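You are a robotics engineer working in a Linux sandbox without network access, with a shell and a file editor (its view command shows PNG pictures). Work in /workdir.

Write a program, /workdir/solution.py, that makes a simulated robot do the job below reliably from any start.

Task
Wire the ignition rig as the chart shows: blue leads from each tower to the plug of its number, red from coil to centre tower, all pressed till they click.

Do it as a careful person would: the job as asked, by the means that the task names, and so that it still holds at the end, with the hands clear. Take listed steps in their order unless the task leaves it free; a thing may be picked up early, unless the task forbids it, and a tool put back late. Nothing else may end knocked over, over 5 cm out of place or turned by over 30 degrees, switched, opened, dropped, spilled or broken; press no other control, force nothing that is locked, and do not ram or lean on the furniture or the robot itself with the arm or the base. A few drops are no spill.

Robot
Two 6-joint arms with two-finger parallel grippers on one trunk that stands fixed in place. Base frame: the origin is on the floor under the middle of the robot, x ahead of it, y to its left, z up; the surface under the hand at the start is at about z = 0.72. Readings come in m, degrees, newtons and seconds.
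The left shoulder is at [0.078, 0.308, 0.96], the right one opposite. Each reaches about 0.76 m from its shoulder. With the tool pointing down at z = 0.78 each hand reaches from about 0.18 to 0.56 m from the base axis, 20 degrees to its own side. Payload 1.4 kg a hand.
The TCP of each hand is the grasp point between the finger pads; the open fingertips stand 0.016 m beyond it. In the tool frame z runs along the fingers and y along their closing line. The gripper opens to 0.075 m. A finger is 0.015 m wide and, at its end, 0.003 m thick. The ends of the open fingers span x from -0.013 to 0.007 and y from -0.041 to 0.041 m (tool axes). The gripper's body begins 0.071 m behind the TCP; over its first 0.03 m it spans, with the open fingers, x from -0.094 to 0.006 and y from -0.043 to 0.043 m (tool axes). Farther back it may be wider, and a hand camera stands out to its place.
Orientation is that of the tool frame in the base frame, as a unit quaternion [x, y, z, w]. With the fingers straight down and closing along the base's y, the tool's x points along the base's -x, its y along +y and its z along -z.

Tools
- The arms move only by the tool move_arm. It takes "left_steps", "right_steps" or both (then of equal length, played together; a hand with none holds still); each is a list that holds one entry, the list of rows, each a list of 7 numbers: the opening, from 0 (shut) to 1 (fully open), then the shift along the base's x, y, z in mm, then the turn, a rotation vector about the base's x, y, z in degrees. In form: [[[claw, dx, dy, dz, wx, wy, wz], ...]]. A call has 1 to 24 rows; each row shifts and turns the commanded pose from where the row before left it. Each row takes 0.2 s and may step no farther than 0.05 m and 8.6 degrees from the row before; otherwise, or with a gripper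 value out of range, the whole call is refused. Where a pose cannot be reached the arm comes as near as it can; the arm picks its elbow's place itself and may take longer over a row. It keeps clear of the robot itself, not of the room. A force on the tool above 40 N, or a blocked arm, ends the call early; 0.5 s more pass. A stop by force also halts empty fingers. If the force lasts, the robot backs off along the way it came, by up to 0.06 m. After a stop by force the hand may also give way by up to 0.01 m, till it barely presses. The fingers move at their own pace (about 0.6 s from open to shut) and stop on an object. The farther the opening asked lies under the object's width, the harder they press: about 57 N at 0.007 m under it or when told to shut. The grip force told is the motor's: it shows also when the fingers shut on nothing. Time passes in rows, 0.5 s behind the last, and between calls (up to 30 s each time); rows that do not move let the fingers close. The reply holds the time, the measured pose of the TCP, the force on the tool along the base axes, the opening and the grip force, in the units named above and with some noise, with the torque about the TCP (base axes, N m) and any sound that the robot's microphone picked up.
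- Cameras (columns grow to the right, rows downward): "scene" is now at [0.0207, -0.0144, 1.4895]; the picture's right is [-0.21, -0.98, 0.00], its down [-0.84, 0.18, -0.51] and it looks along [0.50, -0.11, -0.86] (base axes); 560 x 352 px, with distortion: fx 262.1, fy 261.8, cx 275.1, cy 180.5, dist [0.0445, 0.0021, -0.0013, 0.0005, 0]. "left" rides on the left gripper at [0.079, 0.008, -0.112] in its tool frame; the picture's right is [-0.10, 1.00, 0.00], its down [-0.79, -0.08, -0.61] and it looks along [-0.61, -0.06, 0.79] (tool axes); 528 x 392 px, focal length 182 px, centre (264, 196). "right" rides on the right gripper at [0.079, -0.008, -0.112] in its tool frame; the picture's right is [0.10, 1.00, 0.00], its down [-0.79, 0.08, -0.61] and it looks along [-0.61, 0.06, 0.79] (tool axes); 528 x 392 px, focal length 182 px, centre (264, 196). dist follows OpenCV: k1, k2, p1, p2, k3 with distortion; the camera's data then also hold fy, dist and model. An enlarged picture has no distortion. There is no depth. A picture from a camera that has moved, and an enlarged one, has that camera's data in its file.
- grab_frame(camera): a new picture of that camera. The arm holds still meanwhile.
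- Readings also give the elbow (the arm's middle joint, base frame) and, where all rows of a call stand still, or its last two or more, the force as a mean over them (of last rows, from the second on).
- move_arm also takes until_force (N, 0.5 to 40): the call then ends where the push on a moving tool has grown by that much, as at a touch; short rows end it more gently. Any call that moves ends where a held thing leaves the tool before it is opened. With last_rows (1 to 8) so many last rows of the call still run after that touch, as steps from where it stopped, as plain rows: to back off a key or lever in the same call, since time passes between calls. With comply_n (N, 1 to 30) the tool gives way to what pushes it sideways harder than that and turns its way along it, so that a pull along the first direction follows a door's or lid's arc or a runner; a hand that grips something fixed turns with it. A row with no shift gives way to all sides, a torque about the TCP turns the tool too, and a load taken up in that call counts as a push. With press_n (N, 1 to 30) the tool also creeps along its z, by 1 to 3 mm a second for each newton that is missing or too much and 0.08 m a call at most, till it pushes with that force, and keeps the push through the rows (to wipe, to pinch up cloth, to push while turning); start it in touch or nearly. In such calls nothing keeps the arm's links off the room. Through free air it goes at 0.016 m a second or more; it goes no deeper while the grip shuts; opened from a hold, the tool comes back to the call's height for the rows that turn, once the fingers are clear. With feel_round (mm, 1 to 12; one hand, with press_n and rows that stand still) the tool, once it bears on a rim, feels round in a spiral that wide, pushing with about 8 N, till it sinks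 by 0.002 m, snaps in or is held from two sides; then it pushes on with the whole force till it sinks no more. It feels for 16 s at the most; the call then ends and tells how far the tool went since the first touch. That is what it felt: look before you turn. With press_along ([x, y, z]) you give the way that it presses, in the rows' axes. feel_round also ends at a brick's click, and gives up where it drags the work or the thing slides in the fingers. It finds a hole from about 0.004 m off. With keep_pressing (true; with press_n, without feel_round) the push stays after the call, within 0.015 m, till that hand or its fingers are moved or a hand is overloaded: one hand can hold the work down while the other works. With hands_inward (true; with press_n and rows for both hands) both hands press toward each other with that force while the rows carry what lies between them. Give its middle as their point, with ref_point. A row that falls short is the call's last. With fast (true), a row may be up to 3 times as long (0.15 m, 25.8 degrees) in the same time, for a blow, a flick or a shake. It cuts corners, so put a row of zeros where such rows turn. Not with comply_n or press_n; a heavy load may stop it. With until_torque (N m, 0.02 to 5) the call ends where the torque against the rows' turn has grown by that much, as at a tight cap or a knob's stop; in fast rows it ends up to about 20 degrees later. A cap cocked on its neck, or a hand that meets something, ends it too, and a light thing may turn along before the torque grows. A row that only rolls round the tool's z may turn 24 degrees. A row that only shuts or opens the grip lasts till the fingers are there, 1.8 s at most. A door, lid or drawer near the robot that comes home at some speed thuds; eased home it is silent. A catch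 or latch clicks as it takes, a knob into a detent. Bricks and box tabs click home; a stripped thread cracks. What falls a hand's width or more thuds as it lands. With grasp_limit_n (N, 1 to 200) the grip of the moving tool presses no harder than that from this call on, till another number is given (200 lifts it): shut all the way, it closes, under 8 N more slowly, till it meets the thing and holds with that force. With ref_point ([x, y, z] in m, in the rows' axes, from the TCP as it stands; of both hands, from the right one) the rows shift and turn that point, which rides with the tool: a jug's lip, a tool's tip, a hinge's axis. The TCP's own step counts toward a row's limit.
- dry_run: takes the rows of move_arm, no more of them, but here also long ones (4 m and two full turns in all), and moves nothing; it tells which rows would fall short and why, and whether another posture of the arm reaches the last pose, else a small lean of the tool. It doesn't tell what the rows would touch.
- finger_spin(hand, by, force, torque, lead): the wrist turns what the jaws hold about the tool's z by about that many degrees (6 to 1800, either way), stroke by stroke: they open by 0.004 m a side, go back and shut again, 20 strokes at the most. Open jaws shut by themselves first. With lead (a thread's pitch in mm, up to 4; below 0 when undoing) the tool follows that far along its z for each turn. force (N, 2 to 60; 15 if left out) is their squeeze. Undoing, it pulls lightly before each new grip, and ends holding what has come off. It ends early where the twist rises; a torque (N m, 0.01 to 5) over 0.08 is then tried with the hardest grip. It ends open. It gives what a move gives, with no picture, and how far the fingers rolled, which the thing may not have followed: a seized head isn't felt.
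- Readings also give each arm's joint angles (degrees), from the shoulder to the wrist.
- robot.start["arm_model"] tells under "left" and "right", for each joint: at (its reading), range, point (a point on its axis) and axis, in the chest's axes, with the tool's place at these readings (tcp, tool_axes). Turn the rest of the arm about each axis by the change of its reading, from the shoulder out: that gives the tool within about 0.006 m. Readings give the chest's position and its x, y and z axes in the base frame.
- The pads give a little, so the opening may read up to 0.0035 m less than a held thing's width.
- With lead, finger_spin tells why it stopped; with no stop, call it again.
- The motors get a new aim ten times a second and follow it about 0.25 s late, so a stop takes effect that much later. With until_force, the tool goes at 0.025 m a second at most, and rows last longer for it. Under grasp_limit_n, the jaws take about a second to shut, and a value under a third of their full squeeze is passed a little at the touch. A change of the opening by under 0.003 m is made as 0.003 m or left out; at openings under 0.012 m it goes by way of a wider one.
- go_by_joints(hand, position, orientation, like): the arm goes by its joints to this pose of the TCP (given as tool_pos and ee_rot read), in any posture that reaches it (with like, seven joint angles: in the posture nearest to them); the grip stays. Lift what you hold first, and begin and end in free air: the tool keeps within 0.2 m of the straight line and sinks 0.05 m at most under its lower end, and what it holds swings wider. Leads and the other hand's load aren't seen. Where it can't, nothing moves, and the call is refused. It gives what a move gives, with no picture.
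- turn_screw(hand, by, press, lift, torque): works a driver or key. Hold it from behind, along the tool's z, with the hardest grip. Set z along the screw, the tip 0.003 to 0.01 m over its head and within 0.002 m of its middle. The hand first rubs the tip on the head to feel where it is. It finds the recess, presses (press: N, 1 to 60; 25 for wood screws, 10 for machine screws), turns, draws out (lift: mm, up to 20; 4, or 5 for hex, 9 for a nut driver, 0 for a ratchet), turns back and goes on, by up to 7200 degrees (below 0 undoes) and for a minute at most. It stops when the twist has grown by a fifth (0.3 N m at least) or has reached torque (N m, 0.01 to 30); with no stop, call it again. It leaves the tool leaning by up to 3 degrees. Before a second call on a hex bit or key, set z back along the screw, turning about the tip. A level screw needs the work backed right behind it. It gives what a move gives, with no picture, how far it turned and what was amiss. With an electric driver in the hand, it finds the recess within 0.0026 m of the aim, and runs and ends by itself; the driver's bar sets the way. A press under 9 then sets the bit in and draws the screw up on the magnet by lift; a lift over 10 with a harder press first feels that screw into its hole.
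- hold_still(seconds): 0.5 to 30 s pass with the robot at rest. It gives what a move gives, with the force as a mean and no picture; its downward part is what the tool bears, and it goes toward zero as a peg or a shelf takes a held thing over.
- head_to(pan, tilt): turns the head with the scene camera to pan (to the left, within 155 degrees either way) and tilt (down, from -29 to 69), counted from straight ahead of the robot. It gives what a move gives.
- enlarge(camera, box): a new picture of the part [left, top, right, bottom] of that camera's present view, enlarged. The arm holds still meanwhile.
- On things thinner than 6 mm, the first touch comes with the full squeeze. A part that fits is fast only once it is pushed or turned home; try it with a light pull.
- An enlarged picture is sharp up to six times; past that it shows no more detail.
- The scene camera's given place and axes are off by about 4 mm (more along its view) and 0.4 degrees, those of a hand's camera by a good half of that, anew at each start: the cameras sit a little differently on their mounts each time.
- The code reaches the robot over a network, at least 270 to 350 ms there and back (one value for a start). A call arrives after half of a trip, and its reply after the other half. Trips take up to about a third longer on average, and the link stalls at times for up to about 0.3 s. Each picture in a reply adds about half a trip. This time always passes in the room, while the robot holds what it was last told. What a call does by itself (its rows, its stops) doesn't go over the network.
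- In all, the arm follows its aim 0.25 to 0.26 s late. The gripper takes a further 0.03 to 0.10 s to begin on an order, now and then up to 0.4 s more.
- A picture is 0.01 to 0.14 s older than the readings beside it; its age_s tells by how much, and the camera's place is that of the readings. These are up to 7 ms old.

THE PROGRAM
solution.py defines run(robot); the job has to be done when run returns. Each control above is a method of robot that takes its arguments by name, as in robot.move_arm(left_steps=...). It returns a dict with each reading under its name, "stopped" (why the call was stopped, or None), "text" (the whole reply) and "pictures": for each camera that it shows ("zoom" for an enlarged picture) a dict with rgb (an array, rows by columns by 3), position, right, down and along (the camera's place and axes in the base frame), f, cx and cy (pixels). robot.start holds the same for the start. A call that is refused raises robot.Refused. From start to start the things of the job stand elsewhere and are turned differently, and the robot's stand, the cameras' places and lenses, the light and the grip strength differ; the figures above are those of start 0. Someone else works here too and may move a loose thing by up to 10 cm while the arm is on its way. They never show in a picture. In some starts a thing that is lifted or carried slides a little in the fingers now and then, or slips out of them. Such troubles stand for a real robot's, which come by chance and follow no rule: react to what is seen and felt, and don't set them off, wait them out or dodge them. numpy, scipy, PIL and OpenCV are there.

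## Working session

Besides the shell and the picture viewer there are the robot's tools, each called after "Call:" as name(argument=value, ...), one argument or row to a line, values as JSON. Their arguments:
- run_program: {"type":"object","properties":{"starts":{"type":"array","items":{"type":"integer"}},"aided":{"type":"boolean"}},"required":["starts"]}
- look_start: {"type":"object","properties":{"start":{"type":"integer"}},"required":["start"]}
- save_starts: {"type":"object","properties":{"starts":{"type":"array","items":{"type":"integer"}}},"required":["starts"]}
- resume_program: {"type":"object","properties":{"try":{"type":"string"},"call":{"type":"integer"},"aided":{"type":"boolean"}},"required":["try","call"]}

Start 0 reads:
time_s: 0.0
left_tool_pos: [0.2869, 0.4164, 0.989]
left_ee_rot: [-0.004, 1.0, 0.002, -0.005]
left_force: [1.5, 1.0, 0.1]
left_torque: [0.04, 0.03, 0.01]
left_opening: 0.0749
left_grasp_force: 0.0
left_joint angles: [-23.1, 5.4, 0.0, 96.9, 78.1, 90.4, -22.6]
left_elbow: [0.1011, 0.3178, 1.223]
right_tool_pos: [0.29, -0.1653, 0.9924]
right_ee_rot: [-0.004, 1.0, 0.004, 0.002]
right_force: [-0.5, 0.7, 0.2]
right_torque: [0.03, -0.05, 0.05]
right_opening: 0.0749
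right_grasp_force: 0.1
right_joint angles: [26.0, 7.0, 0.0, 94.4, 78.3, 89.6, 25.5]
right_elbow: [0.107, -0.2772, 1.2218]
chest position: [0.0, -0.0001, 0.96]
chest axes: [[1.0, 0.0, 0.0], [0.0, 1.0, 0.0], [0.0, 0.0, 1.0]]
head pan, tilt: [-12.2, 59.2]
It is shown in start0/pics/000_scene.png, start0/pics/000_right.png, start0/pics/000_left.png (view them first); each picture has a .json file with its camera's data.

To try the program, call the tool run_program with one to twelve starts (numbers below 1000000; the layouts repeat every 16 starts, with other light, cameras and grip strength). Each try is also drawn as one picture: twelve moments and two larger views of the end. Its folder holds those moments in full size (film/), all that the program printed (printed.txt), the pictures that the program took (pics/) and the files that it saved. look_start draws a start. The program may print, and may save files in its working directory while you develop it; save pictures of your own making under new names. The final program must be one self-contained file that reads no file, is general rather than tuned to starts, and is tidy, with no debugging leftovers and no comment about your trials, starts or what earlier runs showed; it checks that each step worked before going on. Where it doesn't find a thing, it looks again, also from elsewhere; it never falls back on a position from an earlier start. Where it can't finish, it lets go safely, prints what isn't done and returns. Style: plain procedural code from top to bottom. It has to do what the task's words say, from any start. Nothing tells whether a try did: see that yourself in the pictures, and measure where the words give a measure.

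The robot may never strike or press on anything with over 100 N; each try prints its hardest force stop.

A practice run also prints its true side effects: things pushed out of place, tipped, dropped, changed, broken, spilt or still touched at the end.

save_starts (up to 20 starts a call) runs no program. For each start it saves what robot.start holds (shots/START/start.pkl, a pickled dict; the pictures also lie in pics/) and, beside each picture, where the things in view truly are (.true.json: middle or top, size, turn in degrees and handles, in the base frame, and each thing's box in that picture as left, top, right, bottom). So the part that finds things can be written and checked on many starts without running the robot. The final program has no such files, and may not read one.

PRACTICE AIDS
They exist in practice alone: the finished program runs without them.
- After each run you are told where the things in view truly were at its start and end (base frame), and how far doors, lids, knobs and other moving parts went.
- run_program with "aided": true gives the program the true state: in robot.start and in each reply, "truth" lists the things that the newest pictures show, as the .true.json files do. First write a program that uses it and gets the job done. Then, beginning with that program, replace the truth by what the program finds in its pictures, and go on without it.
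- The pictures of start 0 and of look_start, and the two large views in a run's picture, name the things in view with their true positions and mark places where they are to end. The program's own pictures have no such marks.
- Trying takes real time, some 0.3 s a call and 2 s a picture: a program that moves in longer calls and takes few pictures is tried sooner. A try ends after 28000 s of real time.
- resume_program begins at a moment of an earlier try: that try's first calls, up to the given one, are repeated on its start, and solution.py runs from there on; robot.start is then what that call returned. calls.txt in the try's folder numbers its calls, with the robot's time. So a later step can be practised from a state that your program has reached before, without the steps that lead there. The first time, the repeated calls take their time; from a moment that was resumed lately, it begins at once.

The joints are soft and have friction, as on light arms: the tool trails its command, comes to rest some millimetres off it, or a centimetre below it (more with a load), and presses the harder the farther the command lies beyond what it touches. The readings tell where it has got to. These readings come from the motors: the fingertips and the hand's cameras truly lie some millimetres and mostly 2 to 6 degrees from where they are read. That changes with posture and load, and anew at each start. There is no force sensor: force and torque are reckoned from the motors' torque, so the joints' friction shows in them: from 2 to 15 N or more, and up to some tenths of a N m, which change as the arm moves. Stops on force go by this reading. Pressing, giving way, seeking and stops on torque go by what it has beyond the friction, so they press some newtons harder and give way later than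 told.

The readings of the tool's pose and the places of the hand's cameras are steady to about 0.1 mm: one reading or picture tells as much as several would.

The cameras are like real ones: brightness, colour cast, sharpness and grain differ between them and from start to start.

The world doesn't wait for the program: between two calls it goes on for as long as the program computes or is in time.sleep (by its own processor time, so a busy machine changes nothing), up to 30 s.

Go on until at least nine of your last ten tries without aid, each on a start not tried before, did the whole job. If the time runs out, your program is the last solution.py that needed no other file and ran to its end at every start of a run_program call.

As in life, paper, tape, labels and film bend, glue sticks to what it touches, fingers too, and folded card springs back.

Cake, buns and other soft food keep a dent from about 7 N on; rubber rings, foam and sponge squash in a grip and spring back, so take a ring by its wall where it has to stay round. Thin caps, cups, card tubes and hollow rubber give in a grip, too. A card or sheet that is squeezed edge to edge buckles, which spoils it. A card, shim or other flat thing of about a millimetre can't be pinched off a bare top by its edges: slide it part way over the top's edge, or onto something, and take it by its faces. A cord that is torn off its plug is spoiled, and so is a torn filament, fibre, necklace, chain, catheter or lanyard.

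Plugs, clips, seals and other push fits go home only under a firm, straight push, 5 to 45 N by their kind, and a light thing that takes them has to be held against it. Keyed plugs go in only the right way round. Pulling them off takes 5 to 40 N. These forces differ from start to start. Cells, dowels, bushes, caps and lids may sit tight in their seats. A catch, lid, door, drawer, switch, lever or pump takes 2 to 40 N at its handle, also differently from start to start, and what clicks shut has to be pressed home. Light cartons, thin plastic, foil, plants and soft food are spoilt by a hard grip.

```bash
cd /workdir; ls -laR . | head -50; cat start0/pics/*.json; nproc; free -g; python3 -c "import cv2, scipy, numpy, sys; print(cv2.__version__, scipy.__version__, numpy.__version__, sys.version)"
```

```text
.:
total 16
drwxr-xr-x  4 agent agent 4096 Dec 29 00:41 .
drwxr-xr-x 22 root  root  4096 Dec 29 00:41 ..
drwxr-xr-x  2 agent agent 4096 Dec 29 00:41 pics
drwxr-xr-x  3 agent agent 4096 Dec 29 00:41 start0

./pics:
total 8
drwxr-xr-x 2 agent agent 4096 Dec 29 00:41 .
drwxr-xr-x 4 agent agent 4096 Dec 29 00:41 ..

./start0:
total 12
drwxr-xr-x 3 agent agent 4096 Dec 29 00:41 .
drwxr-xr-x 4 agent agent 4096 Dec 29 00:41 ..
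drwxr-xr-x 2 agent agent 4096 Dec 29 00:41 pics

./start0/pics:
total 1048
drwxr-xr-x 2 agent agent   4096 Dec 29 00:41 .
drwxr-xr-x 3 agent agent   4096 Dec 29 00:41 ..
-rw-r--r-- 1 agent agent    198 Jan  1  1970 000_left.json
-rw-r--r-- 1 agent agent 348641 Jan  1  1970 000_left.png
-rw-r--r-- 1 agent agent    199 Jan  1  1970 000_right.json
-rw-r--r-- 1 agent agent 361701 Jan  1  1970 000_right.png
-rw-r--r-- 1 agent agent    277 Jan  1  1970 000_scene.json
-rw-r--r-- 1 agent agent 334387 Jan  1  1970 000_scene.png
{"position": [0.2087, 0.4237, 1.1012], "right": [0.0884, 0.9961, 0.0043], "down": [0.7944, -0.0731, 0.603], "along": [0.6009, -0.0498, -0.7977], "f": 181.7, "cx": 264.0, "cy": 196.0, "age_s": 0.089}{"position": [0.2114, -0.1746, 1.1038], "right": [-0.1071, 0.9942, 0.0112], "down": [0.7847, 0.0776, 0.6149], "along": [0.6105, 0.0745, -0.7885], "f": 181.7, "cx": 264.0, "cy": 196.0, "age_s": 0.096}{"position": [0.0207, -0.0144, 1.4895], "right": [-0.2113, -0.9774, 0.0], "down": [-0.8396, 0.1815, -0.5119], "along": [0.5004, -0.1082, -0.859], "f": 262.1, "cx": 275.1, "cy": 180.5, "fy": 261.8, "dist": [0.0445, 0.0021, -0.0013, 0.0005, 0], "model": "radial", "age_s": 0.104}2
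               total        used        free      shared  buff/cache   available
Mem:               3           0           3           0           0           3
Swap:              0           0           0
4.12.0 1.16.1 2.3.5 3.13.15 (main, Aug  5 2026, 12:25:43) [GCC 15.3.0]
```

View /workdir/start0/pics/000_scene.png

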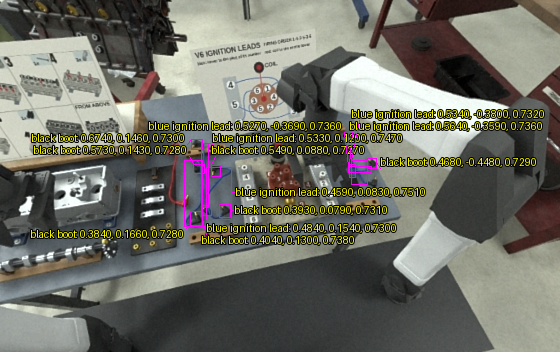

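View /workdir/start0/pics/000_right.png

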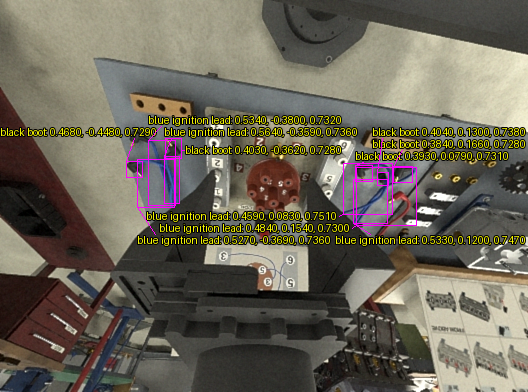

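View /workdir/start0/pics/000_left.png

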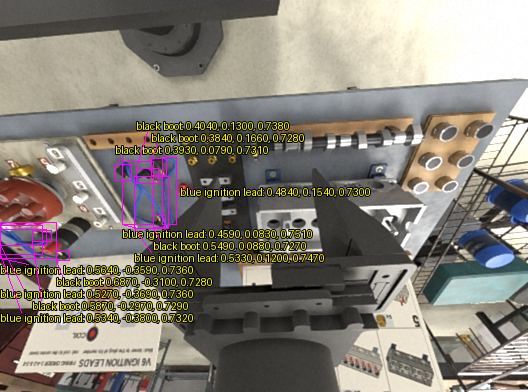

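Call:
save_starts(
  starts=[0,1,2,3,4,5,6,7,8,9,10,11,12,13,14,15],
)

```text
shots/0: start.pkl, pics/000_scene.true.json, pics/000_right.true.json, pics/000_left.true.json
shots/1: start.pkl, pics/000_scene.true.json, pics/000_right.true.json, pics/000_left.true.json
shots/2: start.pkl, pics/000_scene.true.json, pics/000_right.true.json, pics/000_left.true.json
shots/3: start.pkl, pics/000_scene.true.json, pics/000_right.true.json, pics/000_left.true.json
shots/4: start.pkl, pics/000_scene.true.json, pics/000_right.true.json, pics/000_left.true.json
shots/5: start.pkl, pics/000_scene.true.json, pics/000_right.true.json, pics/000_left.true.json
shots/6: start.pkl, pics/000_scene.true.json, pics/000_right.true.json, pics/000_left.true.json
shots/7: start.pkl, pics/000_scene.true.json, pics/000_right.true.json, pics/000_left.true.json
shots/8: start.pkl, pics/000_scene.true.json, pics/000_right.true.json, pics/000_left.true.json
shots/9: start.pkl, pics/000_scene.true.json, pics/000_right.true.json, pics/000_left.true.json
shots/10: start.pkl, pics/000_scene.true.json, pics/000_right.true.json, pics/000_left.true.json
shots/11: start.pkl, pics/000_scene.true.json, pics/000_right.true.json, pics/000_left.true.json
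shots/12: start.pkl, pics/000_scene.true.json, pics/000_right.true.json, pics/000_left.true.json
shots/13: start.pkl, pics/000_scene.true.json, pics/000_right.true.json, pics/000_left.true.json
shots/14: start.pkl, pics/000_scene.true.json, pics/000_right.true.json, pics/000_left.true.json
shots/15: start.pkl, pics/000_scene.true.json, pics/000_right.true.json, pics/000_left.true.json
```

```bash
cd /workdir; ls shots/0 shots/0/pics; cat shots/0/pics/000_scene.true.json; echo; python3 -c "
import pickle
d=pickle.load(open('shots/0/start.pkl','rb'))
for k,v in d.items():
    if k=='pictures':
        for c,p in v.items(): print(c,{a:(b if a!='rgb' else b.shape) for a,b in p.items()})
    else: print(k,':',v)
"
```

```text
shots/0:
pics
start.pkl

shots/0/pics:
000_left.json
000_left.png
000_left.true.json
000_right.json
000_right.png
000_right.true.json
000_scene.json
000_scene.png
000_scene.true.json
{"time_s": 0.0, "things": [{"name": "blue ignition lead", "centre": [0.459, 0.083, 0.751], "corners": [[0.368, 0.112, 0.756], [0.366, 0.093, 0.737], [0.545, 0.041, 0.725], [0.559, 0.072, 0.725]], "top_z": 0.772, "box": [206, 167, 231, 219]}, {"name": "black boot", "centre": [0.393, 0.079, 0.731], "size": [0.016, 0.03, 0.04], "yaw": -73.0, "tilt": 95, "foot_top_z": [0.718, 0.744], "box": [219, 204, 230, 217]}, {"name": "black boot", "centre": [0.549, 0.088, 0.727], "size": [0.016, 0.03, 0.04], "yaw": -96.0, "tilt": 90, "foot_top_z": [0.717, 0.738], "box": [211, 165, 220, 176]}, {"name": "blue ignition lead", "centre": [0.484, 0.154, 0.73], "corners": [[0.374, 0.195, 0.724], [0.369, 0.178, 0.727], [0.592, 0.143, 0.737], [0.597, 0.159, 0.729]], "top_z": 0.738, "box": [184, 160, 202, 226]}, {"name": "black boot", "centre": [0.384, 0.166, 0.728], "size": [0.016, 0.03, 0.04], "yaw":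 104.0, "tilt": 90, "foot_top_z": [0.719, 0.737], "box": [190, 211, 202, 225]}, {"name": "black boot", "centre": [0.573, 0.143, 0.728], "size": [0.016, 0.03, 0.04], "yaw": 17.0, "tilt": 90, "foot_top_z": [0.719, 0.737], "box": [193, 164, 204, 173]}, {"name": "blue ignition lead", "centre": [0.533, 0.12, 0.747], "corners": [[0.675, 0.127, 0.733], [0.394, 0.12, 0.751], [0.393, 0.117, 0.757], [0.672, 0.121, 0.734]], "top_z": 0.761, "box": [201, 143, 208, 207]}, {"name": "black boot", "centre": [0.404, 0.13, 0.738], "size": [0.016, 0.03, 0.04], "yaw": -51.0, "tilt": 99, "foot_top_z": [0.719, 0.757], "box": [201, 205, 211, 215]}, {"name": "black boot", "centre": [0.674, 0.146, 0.73], "size": [0.016, 0.03, 0.04], "yaw": 87.0, "tilt": 84, "foot_top_z": [0.717, 0.742], "box": [191, 139, 202, 149]}, {"name": "blue ignition lead", "centre": [0.564, -0.359, 0.736], "corners": [[0.699, -0.326, 0.729], [0.421, -0.369, 0.728], [0.426, -0.374, 0.728], [0.7, -0.333, 0.729]], "top_z": 0.745, "box": [349, 164, 355, 177]}, {"name": "black boot", "centre": [0.403, -0.362, 0.728], "size": [0.016, 0.03, 0.04], "yaw": -56.0, "tilt": 90, "foot_top_z": [0.72, 0.736]}, {"name": "black boot", "centre": [0.687, -0.31, 0.728], "size": [0.016, 0.03, 0.04], "yaw": 87.0, "tilt": 90, "foot_top_z": [0.72, 0.737]}, {"name": "blue ignition lead", "centre": [0.527, -0.369, 0.736], "corners": [[0.606, -0.298, 0.73], [0.438, -0.4, 0.734], [0.45, -0.44, 0.73], [0.618, -0.328, 0.739]], "top_z": 0.748, "box": [348, 166, 371, 172]}, {"name": "black boot", "centre": [0.468, -0.448, 0.729], "size": [0.016, 0.03, 0.04], "yaw": -61.0, "tilt": 90, "foot_top_z": [0.72, 0.738], "box": [367, 158, 376, 168]}, {"name": "black boot", "centre": [0.587, -0.297, 0.729], "size": [0.016, 0.03, 0.04], "yaw": 138.0, "tilt": 90, "foot_top_z":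 [0.719, 0.739]}, {"name": "blue ignition lead", "centre": [0.534, -0.38, 0.732], "corners": [[0.666, -0.359, 0.732], [0.396, -0.401, 0.725], [0.393, -0.408, 0.726], [0.669, -0.366, 0.731]], "top_z": 0.747, "box": [351, 160, 367, 184]}]}
stopped : None
text : time_s: 0.0
left_tool_pos: [0.2869, 0.4164, 0.989]
left_ee_rot: [-0.004, 1.0, 0.002, -0.005]
left_force: [1.5, 1.0, 0.1]
left_torque: [0.04, 0.03, 0.01]
left_opening: 0.0749
left_grasp_force: 0.0
left_joint angles: [-23.1, 5.4, 0.0, 96.9, 78.1, 90.4, -22.6]
left_elbow: [0.1011, 0.3178, 1.223]
right_tool_pos: [0.29, -0.1653, 0.9924]
right_ee_rot: [-0.004, 1.0, 0.004, 0.002]
right_force: [-0.5, 0.7, 0.2]
right_torque: [0.03, -0.05, 0.05]
right_opening: 0.0749
right_grasp_force: 0.1
right_joint angles: [26.0, 7.0, 0.0, 94.4, 78.3, 89.6, 25.5]
right_elbow: [0.107, -0.2772, 1.2218]
chest position: [0.0, -0.0001, 0.96]
chest axes: [[1.0, 0.0, 0.0], [0.0, 1.0, 0.0], [0.0, 0.0, 1.0]]
head pan, tilt: [-12.2, 59.2]
time_s : 0.0
left_tool_pos : [0.2869, 0.4164, 0.989]
left_ee_rot : [-0.004, 1.0, 0.002, -0.005]
left_force : [1.5, 1.0, 0.1]
left_torque : [0.04, 0.03, 0.01]
left_opening : 0.0749
left_grasp_force : 0.0
left_joint angles : [-23.1, 5.4, 0.0, 96.9, 78.1, 90.4, -22.6]
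left_elbow : [0.1011, 0.3178, 1.223]
right_tool_pos : [0.29, -0.1653, 0.9924]
right_ee_rot : [-0.004, 1.0, 0.004, 0.002]
right_force : [-0.5, 0.7, 0.2]
right_torque : [0.03, -0.05, 0.05]
right_opening : 0.0749
right_grasp_force : 0.1
right_joint angles : [26.0, 7.0, 0.0, 94.4, 78.3, 89.6, 25.5]
right_elbow : [0.107, -0.2772, 1.2218]
chest position : [0.0, -0.0001, 0.96]
chest axes : [[1.0, 0.0, 0.0], [0.0, 1.0, 0.0], [0.0, 0.0, 1.0]]
head pan, tilt : [-12.2, 59.2]
scene {'position': array([ 0.0207, -0.0144,  1.4895]), 'right': array([-0.2113, -0.9774,  0.    ]), 'down': array([-0.8396,  0.1815, -0.5119]), 'along': array([ 0.5004, -0.1082, -0.859 ]), 'f': 262.1, 'cx': 275.1, 'cy': 180.5, 'fy': 261.8, 'dist': array([ 0.0445,  0.0021, -0.0013,  0.0005,  0.    ]), 'model': 'radial', 'age_s': 0.104, 'rgb': (352, 560, 3)}
right {'position': array([ 0.2114, -0.1746,  1.1038]), 'right': array([-0.1071,  0.9942,  0.0112]), 'down': array([0.7847, 0.0776, 0.6149]), 'along': array([ 0.6105,  0.0745, -0.7885]), 'f': 181.7, 'cx': 264.0, 'cy': 196.0, 'age_s': 0.096, 'rgb': (392, 528, 3)}
left {'position': array([0.2087, 0.4237, 1.1012]), 'right': array([0.0884, 0.9961, 0.0043]), 'down': array([ 0.7944, -0.0731,  0.603 ]), 'along': array([ 0.6009, -0.0498, -0.7977]), 'f': 181.7, 'cx': 264.0, 'cy': 196.0, 'age_s': 0.089, 'rgb': (392, 528, 3)}
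arm_model : {'left': {'at': [-23.08, 5.44, 0.0, 96.95, 78.11, 90.41, -22.63], 'range': [[-148.0, 173.0], [-88.0, 118.0], [0.0, 0.0], [2.0, 175.0], [-88.0, 88.0], [2.0, 178.0], [-118.0, 118.0]], 'point': [[0.06, 0.3, -0.0409], [0.0784, 0.3078, 0.0], [0.0784, 0.3078, 0.0], [0.1014, 0.3176, 0.2628], [0.3334, 0.4165, 0.2688], [0.3691, 0.4318, 0.1945], [0.3324, 0.4164, 0.1595]], 'axis': [[0.0, 0.0, -1.0], [-0.3921, 0.9199, 0.0], [0.0, 0.0, 0.0], [-0.3921, 0.9199, 0.0], [-0.3921, 0.9199, 0.0], [0.9199, 0.3921, -0.0088], [0.0109, -0.0031, 0.9999]], 'slides': [False, False, False, False, False, False, False], 'tcp': [0.287, 0.4164, 0.029], 'tool_axes': [[-0.9999, -0.008, 0.0108], [-0.008, 1.0, 0.0032], [-0.0109, 0.0031, -0.9999]]}, 'right': {'at': [26.0, 6.97, 0.0, 94.37, 78.29, 89.61, 25.52], 'range': [[-148.0, 173.0], [-88.0, 118.0], [0.0, 0.0], [2.0, 175.0], [-88.0, 88.0], [2.0, 178.0], [-118.0, 118.0]], 'point': [[0.06, -0.3, -0.0409], [0.078, -0.2912, 0.0], [0.078, -0.2912, 0.0], [0.1068, -0.2772, 0.2621], [0.3333, -0.1667, 0.2727], [0.3692, -0.1492, 0.199], [0.3338, -0.1662, 0.1634]], 'axis': [[0.0, 0.0, 1.0], [-0.4383, 0.8988, 0.0], [0.0, 0.0, 0.0], [-0.4383, 0.8988, 0.0], [-0.4383, 0.8988, 0.0], [-0.8988, -0.4383, -0.0065], [0.0028, 0.009, -1.0]], 'slides': [False, False, False, False, False, False, False], 'tcp': [0.2902, -0.1654, 0.0323], 'tool_axes': [[-1.0, -0.0083, -0.0029], [-0.0083, 0.9999, 0.009], [0.0028, 0.009, -1.0]]}}
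```

```bash
cd /workdir; mkdir -p v; cat > mont.py <<'E'
import sys, numpy as np, cv2
def mont(files, out, cols=2, scale=1.0, crop=None):
    ims=[]
    for f in files:
        im=cv2.imread(f) if isinstance(f,str) else f
        if crop: im=im[crop[1]:crop[3],crop[0]:crop[2]]
        im=cv2.resize(im,None,fx=scale,fy=scale,interpolation=cv2.INTER_CUBIC if scale>1 else cv2.INTER_AREA)
        if isinstance(f,str): cv2.putText(im,f[-28:],(2,12),0,0.4,(0,255,255),1)
        ims.append(im)
    h=max(i.shape[0] for i in ims); w=max(i.shape[1] for i in ims)
    rows=(len(ims)+cols-1)//cols
    M=np.zeros((rows*h,cols*w,3),np.uint8)
    for k,i in enumerate(ims): M[k//cols*h:k//cols*h+i.shape[0],k%cols*w:k%cols*w+i.shape[1]]=i
    cv2.imwrite(out,M)
if __name__=='__main__':
    mont(sys.argv[4:],sys.argv[1],int(sys.argv[2]),float(sys.argv[3]))
E
python3 mont.py v/a.png 3 1.0 shots/{0,1,2,3,4,5,6,7,8}/pics/000_scene.png
python3 mont.py v/b.png 1 3.0 shots/0/pics/000_scene.png
```

```text
(no output)
```

View /workdir/v/a.png

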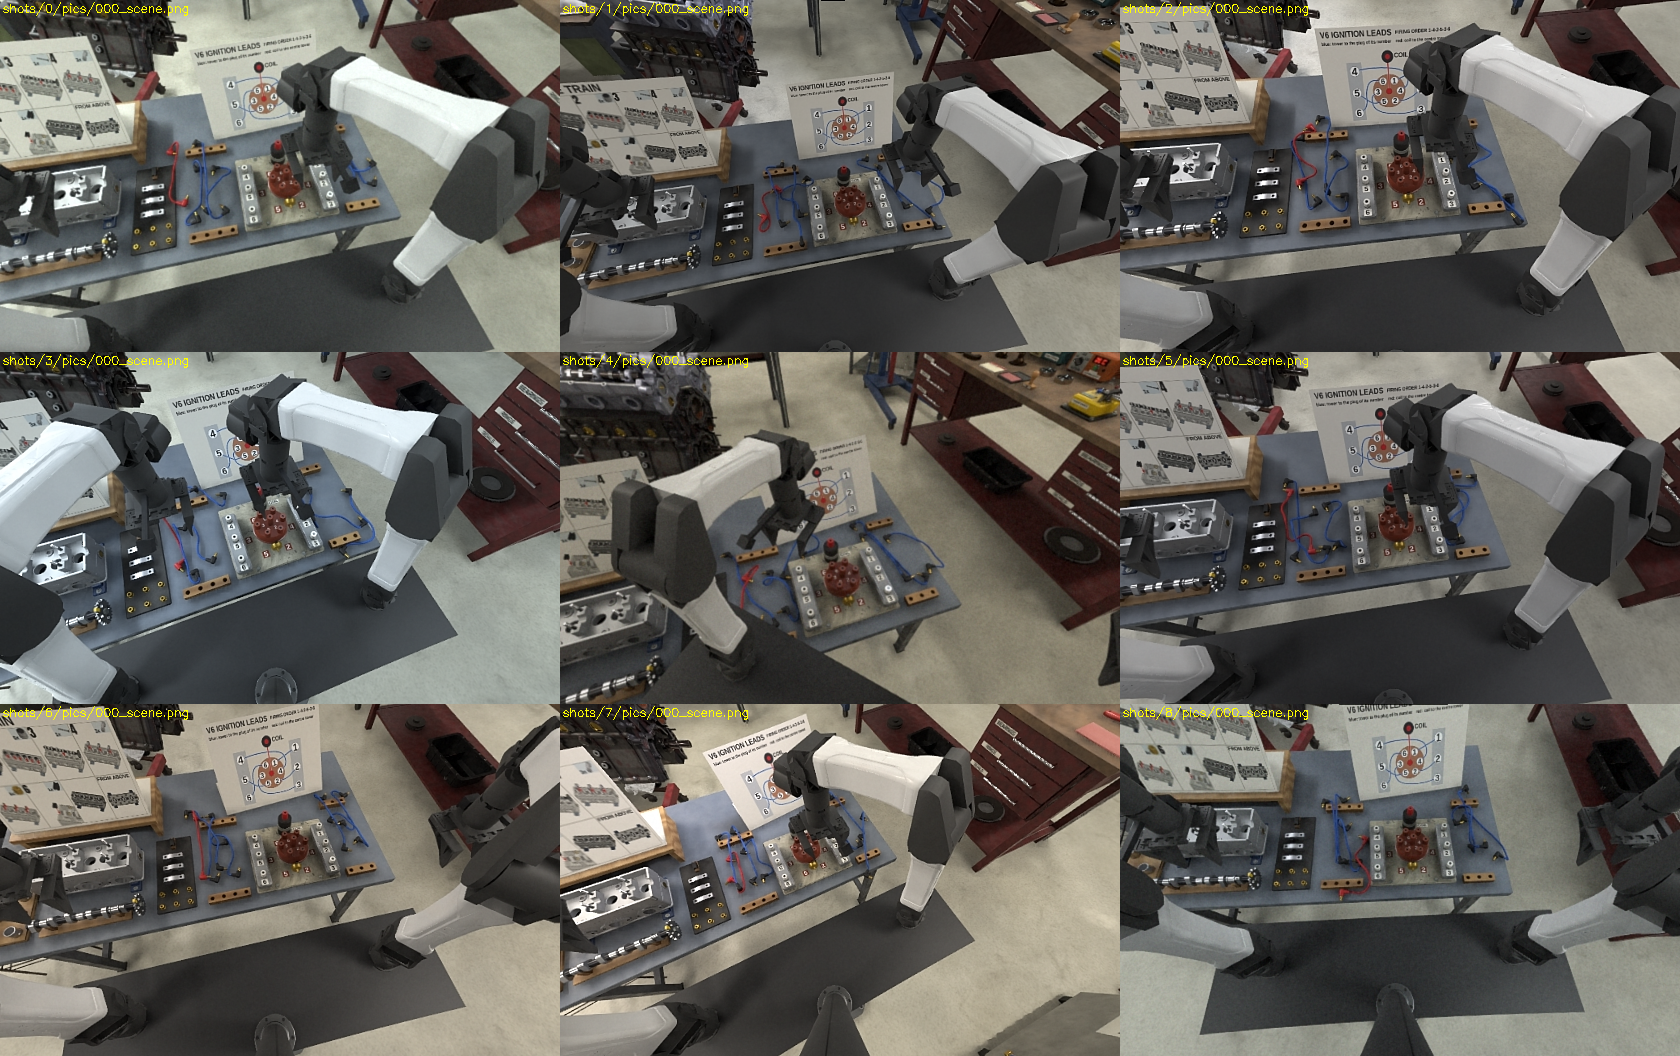

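View /workdir/v/b.png

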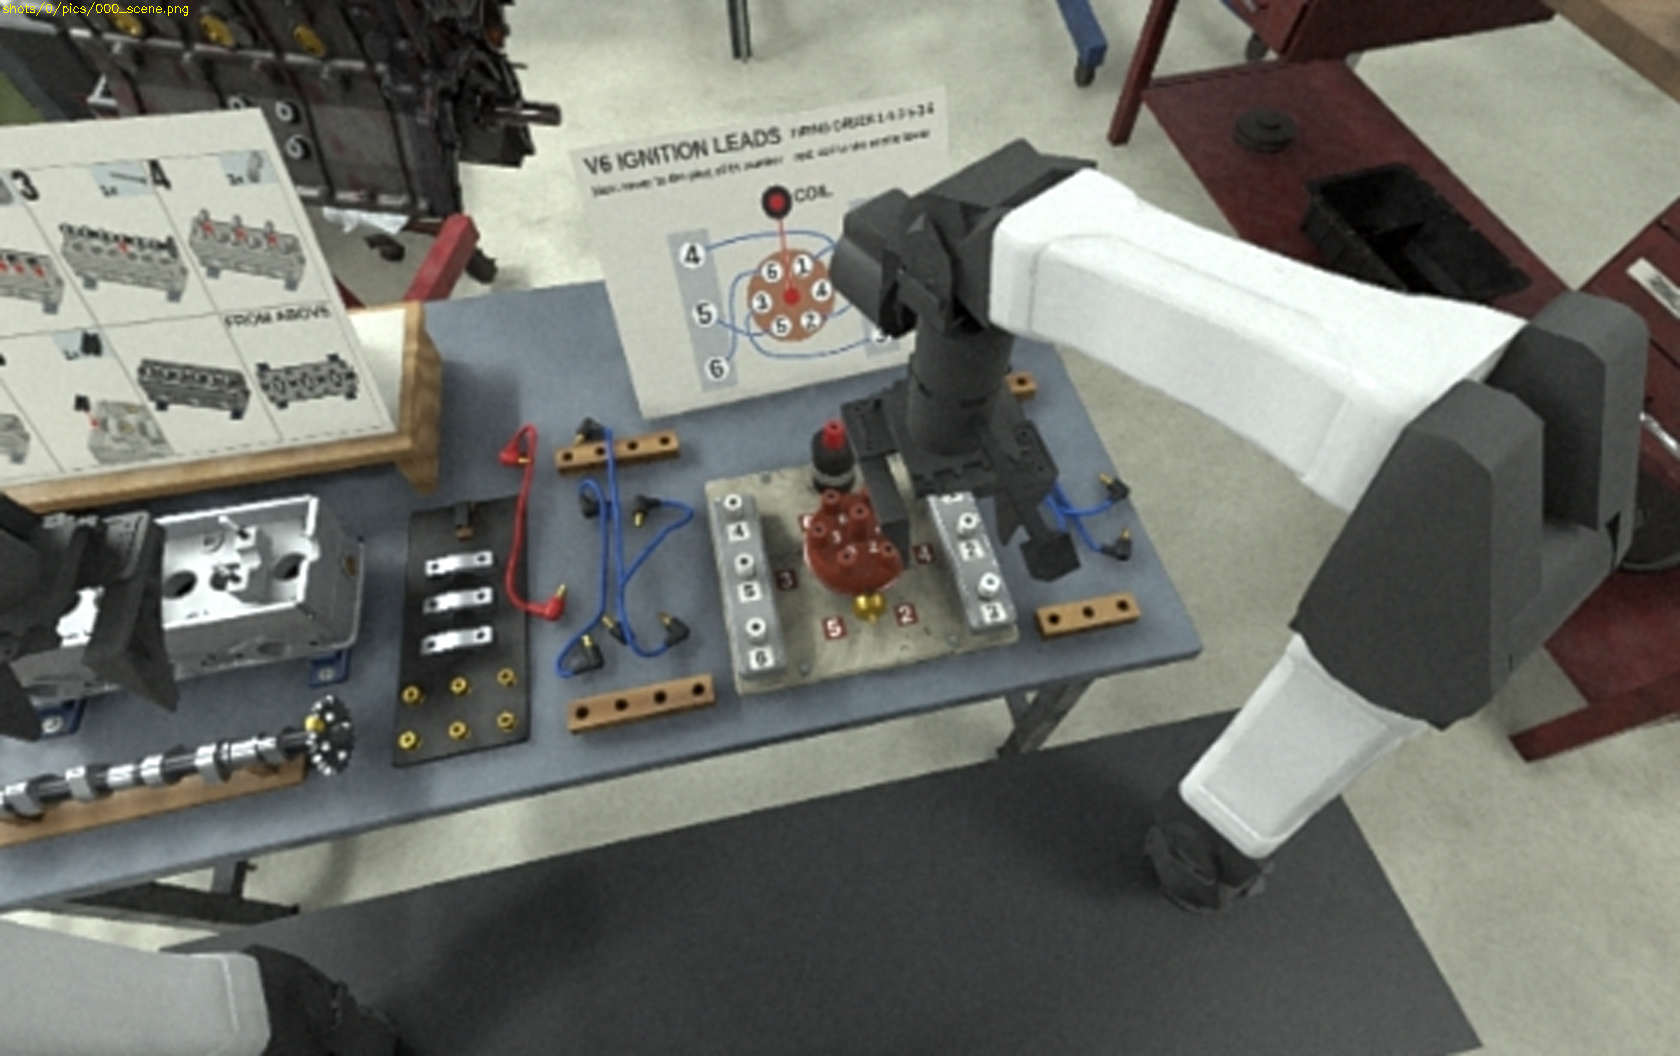

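```bash
cd /workdir; python3 mont.py v/a.png 3 1.0 shots/{9,10,11,12,13,14,15}/pics/000_scene.png
python3 - <<'E'
import json,pickle
for s in range(16):
    d=pickle.load(open(f'shots/{s}/start.pkl','rb'))
    print('---',s,d['left_tool_pos'],d['right_tool_pos'],d['head pan, tilt'],d['chest position'],d['scene' ]['position'] if 'scene' in d else d['pictures']['scene']['position'], d['arm_model']['left']['point'][0])
    names=set()
    seen=set()
    for c in ['scene','left','right']:
        t=json.load(open(f'shots/{s}/pics/000_{c}.true.json'))
        for th in t['things']:
            k=(th['name'],tuple(th['centre']))
            if k in seen: continue
            seen.add(k)
            if 'boot' in th['name']: print('   ',th['name'],th['centre'],th.get('yaw'),th.get('tilt'),th.get('foot_top_z'))
            elif 'lead' not in th['name']: print(th)
E
```

```text
--- 0 [0.2869, 0.4164, 0.989] [0.29, -0.1653, 0.9924] [-12.2, 59.2] [0.0, -0.0001, 0.96] [ 0.0207 -0.0144  1.4895] [0.06, 0.3, -0.0409]
    black boot [0.393, 0.079, 0.731] -73.0 95 [0.718, 0.744]
    black boot [0.549, 0.088, 0.727] -96.0 90 [0.717, 0.738]
    black boot [0.384, 0.166, 0.728] 104.0 90 [0.719, 0.737]
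    black boot [0.573, 0.143, 0.728] 17.0 90 [0.719, 0.737]
    black boot [0.404, 0.13, 0.738] -51.0 99 [0.719, 0.757]
    black boot [0.674, 0.146, 0.73] 87.0 84 [0.717, 0.742]
    black boot [0.403, -0.362, 0.728] -56.0 90 [0.72, 0.736]
    black boot [0.687, -0.31, 0.728] 87.0 90 [0.72, 0.737]
    black boot [0.468, -0.448, 0.729] -61.0 90 [0.72, 0.738]
    black boot [0.587, -0.297, 0.729] 138.0 90 [0.719, 0.739]
--- 1 [0.2953, 0.4036, 0.9916] [0.2935, -0.2651, 0.9918] [-10.1, 57.4] [0.0, -0.0, 0.9599] [ 0.0231 -0.0123  1.4916] [0.06, 0.3, -0.0409]
    black boot [0.273, 0.055, 0.746] -90.0 0 [0.726, 0.766]
    black boot [0.579, 0.055, 0.746] 90.0 0 [0.726, 0.766]
    black boot [0.364, 0.112, 0.728] -160.0 90 [0.72, 0.737]
    black boot [0.633, 0.112, 0.728] 65.0 89 [0.718, 0.738]
    black boot [0.387, 0.044, 0.729] -121.0 83 [0.718, 0.741]
    black boot [0.53, 0.014, 0.73] 45.0 90 [0.719, 0.742]
    black boot [0.353, -0.352, 0.728] 9.0 90 [0.719, 0.737]
    black boot [0.601, -0.253, 0.728] -84.0 90 [0.72, 0.737]
    black boot [0.309, -0.43, 0.728] -61.0 90 [0.718, 0.738]
    black boot [0.253, -0.434, 0.728] -49.0 80 [0.714, 0.742]
--- 2 [0.266, 0.4478, 0.9876] [0.3074, -0.131, 0.9922] [-6.5, 61.1] [0.0, -0.0, 0.9599] [ 0.0195 -0.0074  1.4871] [0.06, 0.3, -0.0409]
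    black boot [0.4, 0.114, 0.728] -177.0 90 [0.719, 0.737]
    black boot [0.554, 0.135, 0.728] -127.0 90 [0.718, 0.737]
    black boot [0.423, 0.156, 0.74] -79.0 3 [0.719, 0.76]
    black boot [0.714, 0.188, 0.729] 78.0 90 [0.719, 0.74]
    black boot [0.399, 0.197, 0.728] 132.0 90 [0.718, 0.737]
    black boot [0.65, 0.249, 0.728] -87.0 90 [0.72, 0.737]
    black boot [0.402, -0.3, 0.728] 23.0 90 [0.718, 0.737]
    black boot [0.342, -0.38, 0.728] 135.0 79 [0.713, 0.743]
    black boot [0.536, -0.32, 0.728] 149.0 90 [0.717, 0.738]
    black boot [0.273, -0.384, 0.738] 112.0 91 [0.722, 0.753]
--- 3 [0.3178, 0.1084, 0.9923] [0.3049, -0.1376, 0.9923] [-19.8, 63.5] [0.0001, 0.0, 0.9601] [ 0.0133 -0.0213  1.4844] [0.06, 0.3, -0.0409]
    black boot [0.358, 0.077, 0.728] -146.0 90 [0.72, 0.736]
    black boot [0.63, 0.076, 0.74] 24.0 2 [0.72, 0.76]
    black boot [0.32, 0.146, 0.728] 58.0 90 [0.72, 0.736]
    black boot [0.507, 0.142, 0.728] 76.0 93 [0.716, 0.74]
    black boot [0.586, -0.01, 0.727] 163.0 90 [0.717, 0.738]
    black boot [0.687, 0.193, 0.728] -89.0 90 [0.718, 0.737]
    black boot [0.374, -0.286, 0.74] 90.0 3 [0.72, 0.761]
    black boot [0.546, -0.244, 0.729] -26.0 93 [0.718, 0.739]
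    black boot [0.312, -0.446, 0.729] 169.0 92 [0.719, 0.738]
    black boot [0.5, -0.321, 0.728] 164.0 90 [0.718, 0.737]
--- 4 [0.3064, 0.3172, 0.9918] [0.3146, -0.347, 0.9907] [27.3, 50.8] [0.0, 0.0, 0.9601] [0.0225 0.0353 1.5001] [0.06, 0.3, -0.0409]
    black boot [0.238, 0.328, 0.728] 99.0 89 [0.72, 0.737]
    black boot [0.324, 0.452, 0.728] -143.0 90 [0.719, 0.737]
    black boot [0.347, 0.394, 0.728] 42.0 94 [0.716, 0.74]
    black boot [0.442, 0.382, 0.732] 32.0 108 [0.717, 0.748]
    black boot [0.19, 0.334, 0.73] -44.0 65 [0.712, 0.748]
    black boot [0.316, 0.621, 0.735] -23.0 122 [0.715, 0.755]
    black boot [0.53, 0.028, 0.729] 121.0 92 [0.72, 0.738]
    black boot [0.65, 0.277, 0.728] -23.0 90 [0.719, 0.737]
    black boot [0.551, -0.015, 0.728] -169.0 90 [0.72, 0.737]
    black boot [0.617, 0.225, 0.729] -120.0 79 [0.716, 0.741]
--- 5 [0.2668, 0.455, 0.9906] [0.3094, -0.1283, 0.9919] [-8.9, 62.3] [-0.0002, 0.0, 0.96] [ 0.0178 -0.0101  1.4859] [0.06, 0.3, -0.0409]
    black boot [0.4, 0.11, 0.731] -59.0 104 [0.717, 0.746]
    black boot [0.563, 0.138, 0.727] -66.0 90 [0.717, 0.738]
    black boot [0.399, 0.155, 0.728] 167.0 90 [0.72, 0.737]
    black boot [0.55, 0.188, 0.728] 103.0 90 [0.719, 0.737]
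    black boot [0.384, 0.237, 0.728] -38.0 90 [0.719, 0.737]
    black boot [0.686, 0.276, 0.727] -101.0 90 [0.717, 0.738]
    black boot [0.592, -0.146, 0.728] -18.0 90 [0.719, 0.737]
    black boot [0.612, -0.396, 0.728] 173.0 90 [0.718, 0.737]
    black boot [0.39, -0.261, 0.73] 135.0 100 [0.716, 0.745]
    black boot [0.632, -0.307, 0.746] 92.0 3 [0.725, 0.767]
--- 6 [0.2878, 0.4143, 0.9903] [0.2237, -0.5046, 0.9929] [-12.9, 64.3] [-0.0001, 0.0, 0.96] [ 0.0145 -0.0138  1.4837] [0.06, 0.3, -0.0409]
    black boot [0.455, 0.026, 0.728] 131.0 90 [0.72, 0.736]
    black boot [0.602, 0.051, 0.728] 89.0 90 [0.717, 0.738]
    black boot [0.486, 0.076, 0.732] -65.0 55 [0.711, 0.752]
    black boot [0.758, 0.175, 0.73] 123.0 80 [0.716, 0.744]
    black boot [0.451, 0.101, 0.728] 90.0 91 [0.719, 0.738]
    black boot [0.728, 0.09, 0.729] 14.0 90 [0.72, 0.737]
    black boot [0.484, -0.443, 0.727] -142.0 90 [0.717, 0.738]
    black boot [0.604, -0.384, 0.727] -38.0 90 [0.717, 0.738]
    black boot [0.466, -0.393, 0.728] -28.0 90 [0.719, 0.737]
    black boot [0.734, -0.384, 0.728] 56.0 90 [0.718, 0.737]
--- 7 [0.2738, 0.4433, 1.0164] [0.3001, -0.1467, 0.9924] [-26.4, 65.5] [0.0001, 0.0, 0.9599] [ 0.0083 -0.0269  1.4824] [0.06, 0.3, -0.0409]
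    black boot [0.46, 0.062, 0.728] 83.0 90 [0.72, 0.737]
    black boot [0.615, 0.093, 0.727] -31.0 90 [0.717, 0.738]
    black boot [0.462, 0.102, 0.728] -63.0 90 [0.718, 0.737]
    black boot [0.736, 0.104, 0.73] 161.0 90 [0.719, 0.741]
    black boot [0.453, 0.158, 0.74] -82.0 2 [0.72, 0.761]
    black boot [0.724, 0.173, 0.73] 100.0 90 [0.719, 0.74]
    black boot [0.441, -0.352, 0.728] 100.0 90 [0.719, 0.737]
    black boot [0.702, -0.269, 0.728] -129.0 90 [0.719, 0.737]
    black boot [0.293, -0.322, 0.72] 121.0 91 [0.705, 0.735]
    black boot [0.549, -0.442, 0.737] 114.0 97 [0.717, 0.756]
--- 8 [0.2774, 0.4349, 0.9907] [0.2398, -0.485, 0.9911] [-3.0, 68.8] [-0.0001, -0.0001, 0.9598] [ 0.0103 -0.0029  1.4791] [0.06, 0.3, -0.0409]
    black boot [0.399, 0.115, 0.728] 168.0 90 [0.719, 0.737]
    black boot [0.557, 0.152, 0.728] 57.0 90 [0.719, 0.737]
    black boot [0.413, 0.162, 0.728] 11.0 90 [0.719, 0.737]
    black boot [0.686, 0.164, 0.728] -145.0 90 [0.72, 0.736]
    black boot [0.396, 0.157, 0.736] 4.0 22 [0.711, 0.761]
    black boot [0.663, 0.24, 0.73] 116.0 83 [0.717, 0.743]
    black boot [0.454, -0.351, 0.728] -16.0 87 [0.719, 0.738]
    black boot [0.556, -0.273, 0.727] 12.0 90 [0.717, 0.738]
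    black boot [0.439, -0.302, 0.731] 114.0 45 [0.704, 0.757]
    black boot [0.695, -0.321, 0.735] 38.0 40 [0.713, 0.757]
--- 9 [0.2556, 0.4612, 0.9899] [0.3158, -0.1089, 0.9925] [-9.0, 58.0] [-0.0, 0.0001, 0.9601] [ 0.0227 -0.0109  1.4908] [0.06, 0.3, -0.0409]
    black boot [0.548, 0.212, 0.736] -166.0 34 [0.711, 0.76]
    black boot [0.587, 0.04, 0.733] -79.0 96 [0.719, 0.746]
    black boot [0.414, 0.201, 0.727] -69.0 90 [0.717, 0.738]
    black boot [0.689, 0.203, 0.728] 109.0 90 [0.72, 0.737]
    black boot [0.383, 0.286, 0.728] 121.0 90 [0.72, 0.737]
    black boot [0.561, 0.276, 0.728] 44.0 92 [0.718, 0.738]
    black boot [0.398, -0.249, 0.728] 51.0 90 [0.719, 0.737]
    black boot [0.388, -0.293, 0.728] 133.0 90 [0.719, 0.737]
    black boot [0.595, -0.194, 0.728] 153.0 87 [0.719, 0.738]
    black boot [0.459, -0.263, 0.728] 37.0 90 [0.719, 0.737]
--- 10 [0.2658, 0.0697, 1.0129] [0.3138, -0.2408, 0.992] [-12.6, 62.2] [-0.0, 0.0001, 0.9601] [ 0.0171 -0.0141  1.4859] [0.06, 0.3, -0.0409]
    black boot [0.249, -0.127, 0.735] -156.0 98 [0.723, 0.746]
    black boot [0.381, 0.104, 0.728] -37.0 92 [0.716, 0.739]
    black boot [0.358, 0.11, 0.728] -155.0 90 [0.72, 0.737]
    black boot [0.629, 0.096, 0.728] -149.0 90 [0.72, 0.737]
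    black boot [0.37, 0.051, 0.735] -142.0 100 [0.716, 0.754]
    black boot [0.566, -0.105, 0.728] -133.0 94 [0.716, 0.741]
    black boot [0.493, -0.417, 0.728] 149.0 91 [0.719, 0.738]
    black boot [0.586, -0.18, 0.729] 103.0 89 [0.719, 0.74]
    black boot [0.373, -0.406, 0.736] -104.0 76 [0.716, 0.756]
    black boot [0.606, -0.252, 0.728] -106.0 90 [0.72, 0.737]
--- 11 [0.2717, 0.0395, 1.0168] [0.3352, -0.2564, 0.9922] [-11.0, 60.3] [-0.0001, -0.0001, 0.9599] [ 0.0197 -0.0127  1.4881] [0.06, 0.3, -0.0409]
    black boot [0.672, -0.261, 0.733] 16.0 44 [0.708, 0.757]
    black boot [0.615, -0.067, 0.729] -163.0 85 [0.718, 0.74]
    black boot [0.375, 0.209, 0.729] -105.0 90 [0.72, 0.737]
    black boot [0.559, 0.173, 0.728] -99.0 90 [0.717, 0.738]
    black boot [0.427, 0.164, 0.74] -75.0 3 [0.719, 0.761]
    black boot [0.711, 0.223, 0.729] 86.0 90 [0.719, 0.739]
    black boot [0.43, -0.34, 0.727] -177.0 90 [0.717, 0.738]
    black boot [0.546, -0.292, 0.728] -117.0 90 [0.718, 0.738]
    black boot [0.287, -0.236, 0.728] 67.0 90 [0.718, 0.738]
    black boot [0.393, -0.249, 0.738] 126.0 11 [0.716, 0.761]
--- 12 [0.2669, 0.0669, 0.9919] [0.2486, -0.479, 0.9919] [-1.7, 62.0] [-0.0001, -0.0, 0.9599] [ 0.0189 -0.002   1.4862] [0.06, 0.3, -0.0409]
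    black boot [0.279, -0.036, 0.731] 101.0 95 [0.719, 0.744]
    black boot [0.6, -0.038, 0.73] 83.0 69 [0.714, 0.745]
    black boot [0.579, 0.042, 0.736] -14.0 94 [0.726, 0.747]
    black boot [0.634, -0.125, 0.728] -9.0 90 [0.72, 0.737]
    black boot [0.413, 0.2, 0.728] 12.0 90 [0.719, 0.737]
    black boot [0.686, 0.204, 0.728] 66.0 93 [0.716, 0.74]
    black boot [0.451, -0.252, 0.73] -89.0 77 [0.716, 0.744]
    black boot [0.49, -0.395, 0.729] -91.0 93 [0.72, 0.739]
    black boot [0.438, -0.404, 0.729] -124.0 90 [0.719, 0.738]
    black boot [0.688, -0.376, 0.729] -14.0 90 [0.719, 0.739]
--- 13 [0.2842, 0.4247, 0.9907] [0.3224, -0.2282, 0.9922] [-8.0, 61.4] [-0.0, -0.0001, 0.96] [ 0.019  -0.0091  1.4869] [0.06, 0.3, -0.0409]
    black boot [0.284, -0.043, 0.727] 162.0 84 [0.714, 0.741]
    black boot [0.377, 0.111, 0.738] 150.0 16 [0.715, 0.762]
    black boot [0.403, 0.059, 0.728] -175.0 90 [0.72, 0.737]
    black boot [0.562, 0.138, 0.729] 51.0 94 [0.718, 0.74]
    black boot [0.413, 0.141, 0.728] 125.0 90 [0.72, 0.736]
    black boot [0.69, 0.146, 0.728] -44.0 90 [0.719, 0.737]
    black boot [0.433, -0.385, 0.728] 97.0 90 [0.719, 0.737]
    black boot [0.578, -0.37, 0.728] -128.0 90 [0.72, 0.737]
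    black boot [0.279, -0.129, 0.74] 29.0 140 [0.717, 0.763]
    black boot [0.348, -0.366, 0.736] -29.0 41 [0.715, 0.757]
--- 14 [0.2755, 0.4344, 0.9904] [0.3033, -0.1443, 0.9927] [-23.7, 54.5] [-0.0002, -0.0, 0.96] [ 0.021  -0.0295  1.4951] [0.06, 0.3, -0.0409]
    black boot [0.364, 0.116, 0.728] 126.0 90 [0.72, 0.737]
    black boot [0.514, 0.146, 0.728] -14.0 90 [0.718, 0.737]
    black boot [0.459, 0.083, 0.734] 168.0 97 [0.722, 0.746]
    black boot [0.562, 0.099, 0.745] 41.0 6 [0.723, 0.767]
    black boot [0.548, 0.044, 0.729] -109.0 90 [0.72, 0.738]
    black boot [0.578, -0.05, 0.728] 131.0 90 [0.72, 0.736]
    black boot [0.52, -0.406, 0.728] -131.0 93 [0.715, 0.74]
    black boot [0.297, -0.342, 0.741] 34.0 65 [0.72, 0.761]
    black boot [0.495, -0.25, 0.73] -91.0 89 [0.718, 0.742]
    black boot [0.657, -0.393, 0.729] -53.0 90 [0.72, 0.738]
--- 15 [0.272, 0.4422, 0.9892] [0.3017, -0.1438, 0.9923] [-10.8, 59.5] [0.0, 0.0, 0.9599] [ 0.0207 -0.0127  1.4891] [0.06, 0.3, -0.0409]
    black boot [0.405, 0.088, 0.729] 171.0 90 [0.719, 0.739]
    black boot [0.583, 0.037, 0.73] 34.0 90 [0.718, 0.742]
    black boot [0.513, 0.085, 0.732] 105.0 103 [0.719, 0.745]
    black boot [0.719, 0.183, 0.727] -43.0 90 [0.717, 0.738]
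    black boot [0.404, 0.203, 0.728] 90.0 91 [0.717, 0.738]
    black boot [0.682, 0.204, 0.727] 79.0 90 [0.717, 0.738]
    black boot [0.294, -0.126, 0.732] -157.0 64 [0.713, 0.75]
    black boot [0.356, -0.353, 0.738] -160.0 102 [0.719, 0.758]
    black boot [0.419, -0.314, 0.728] 93.0 90 [0.719, 0.737]
    black boot [0.665, -0.251, 0.73] 74.0 90 [0.719, 0.742]
```

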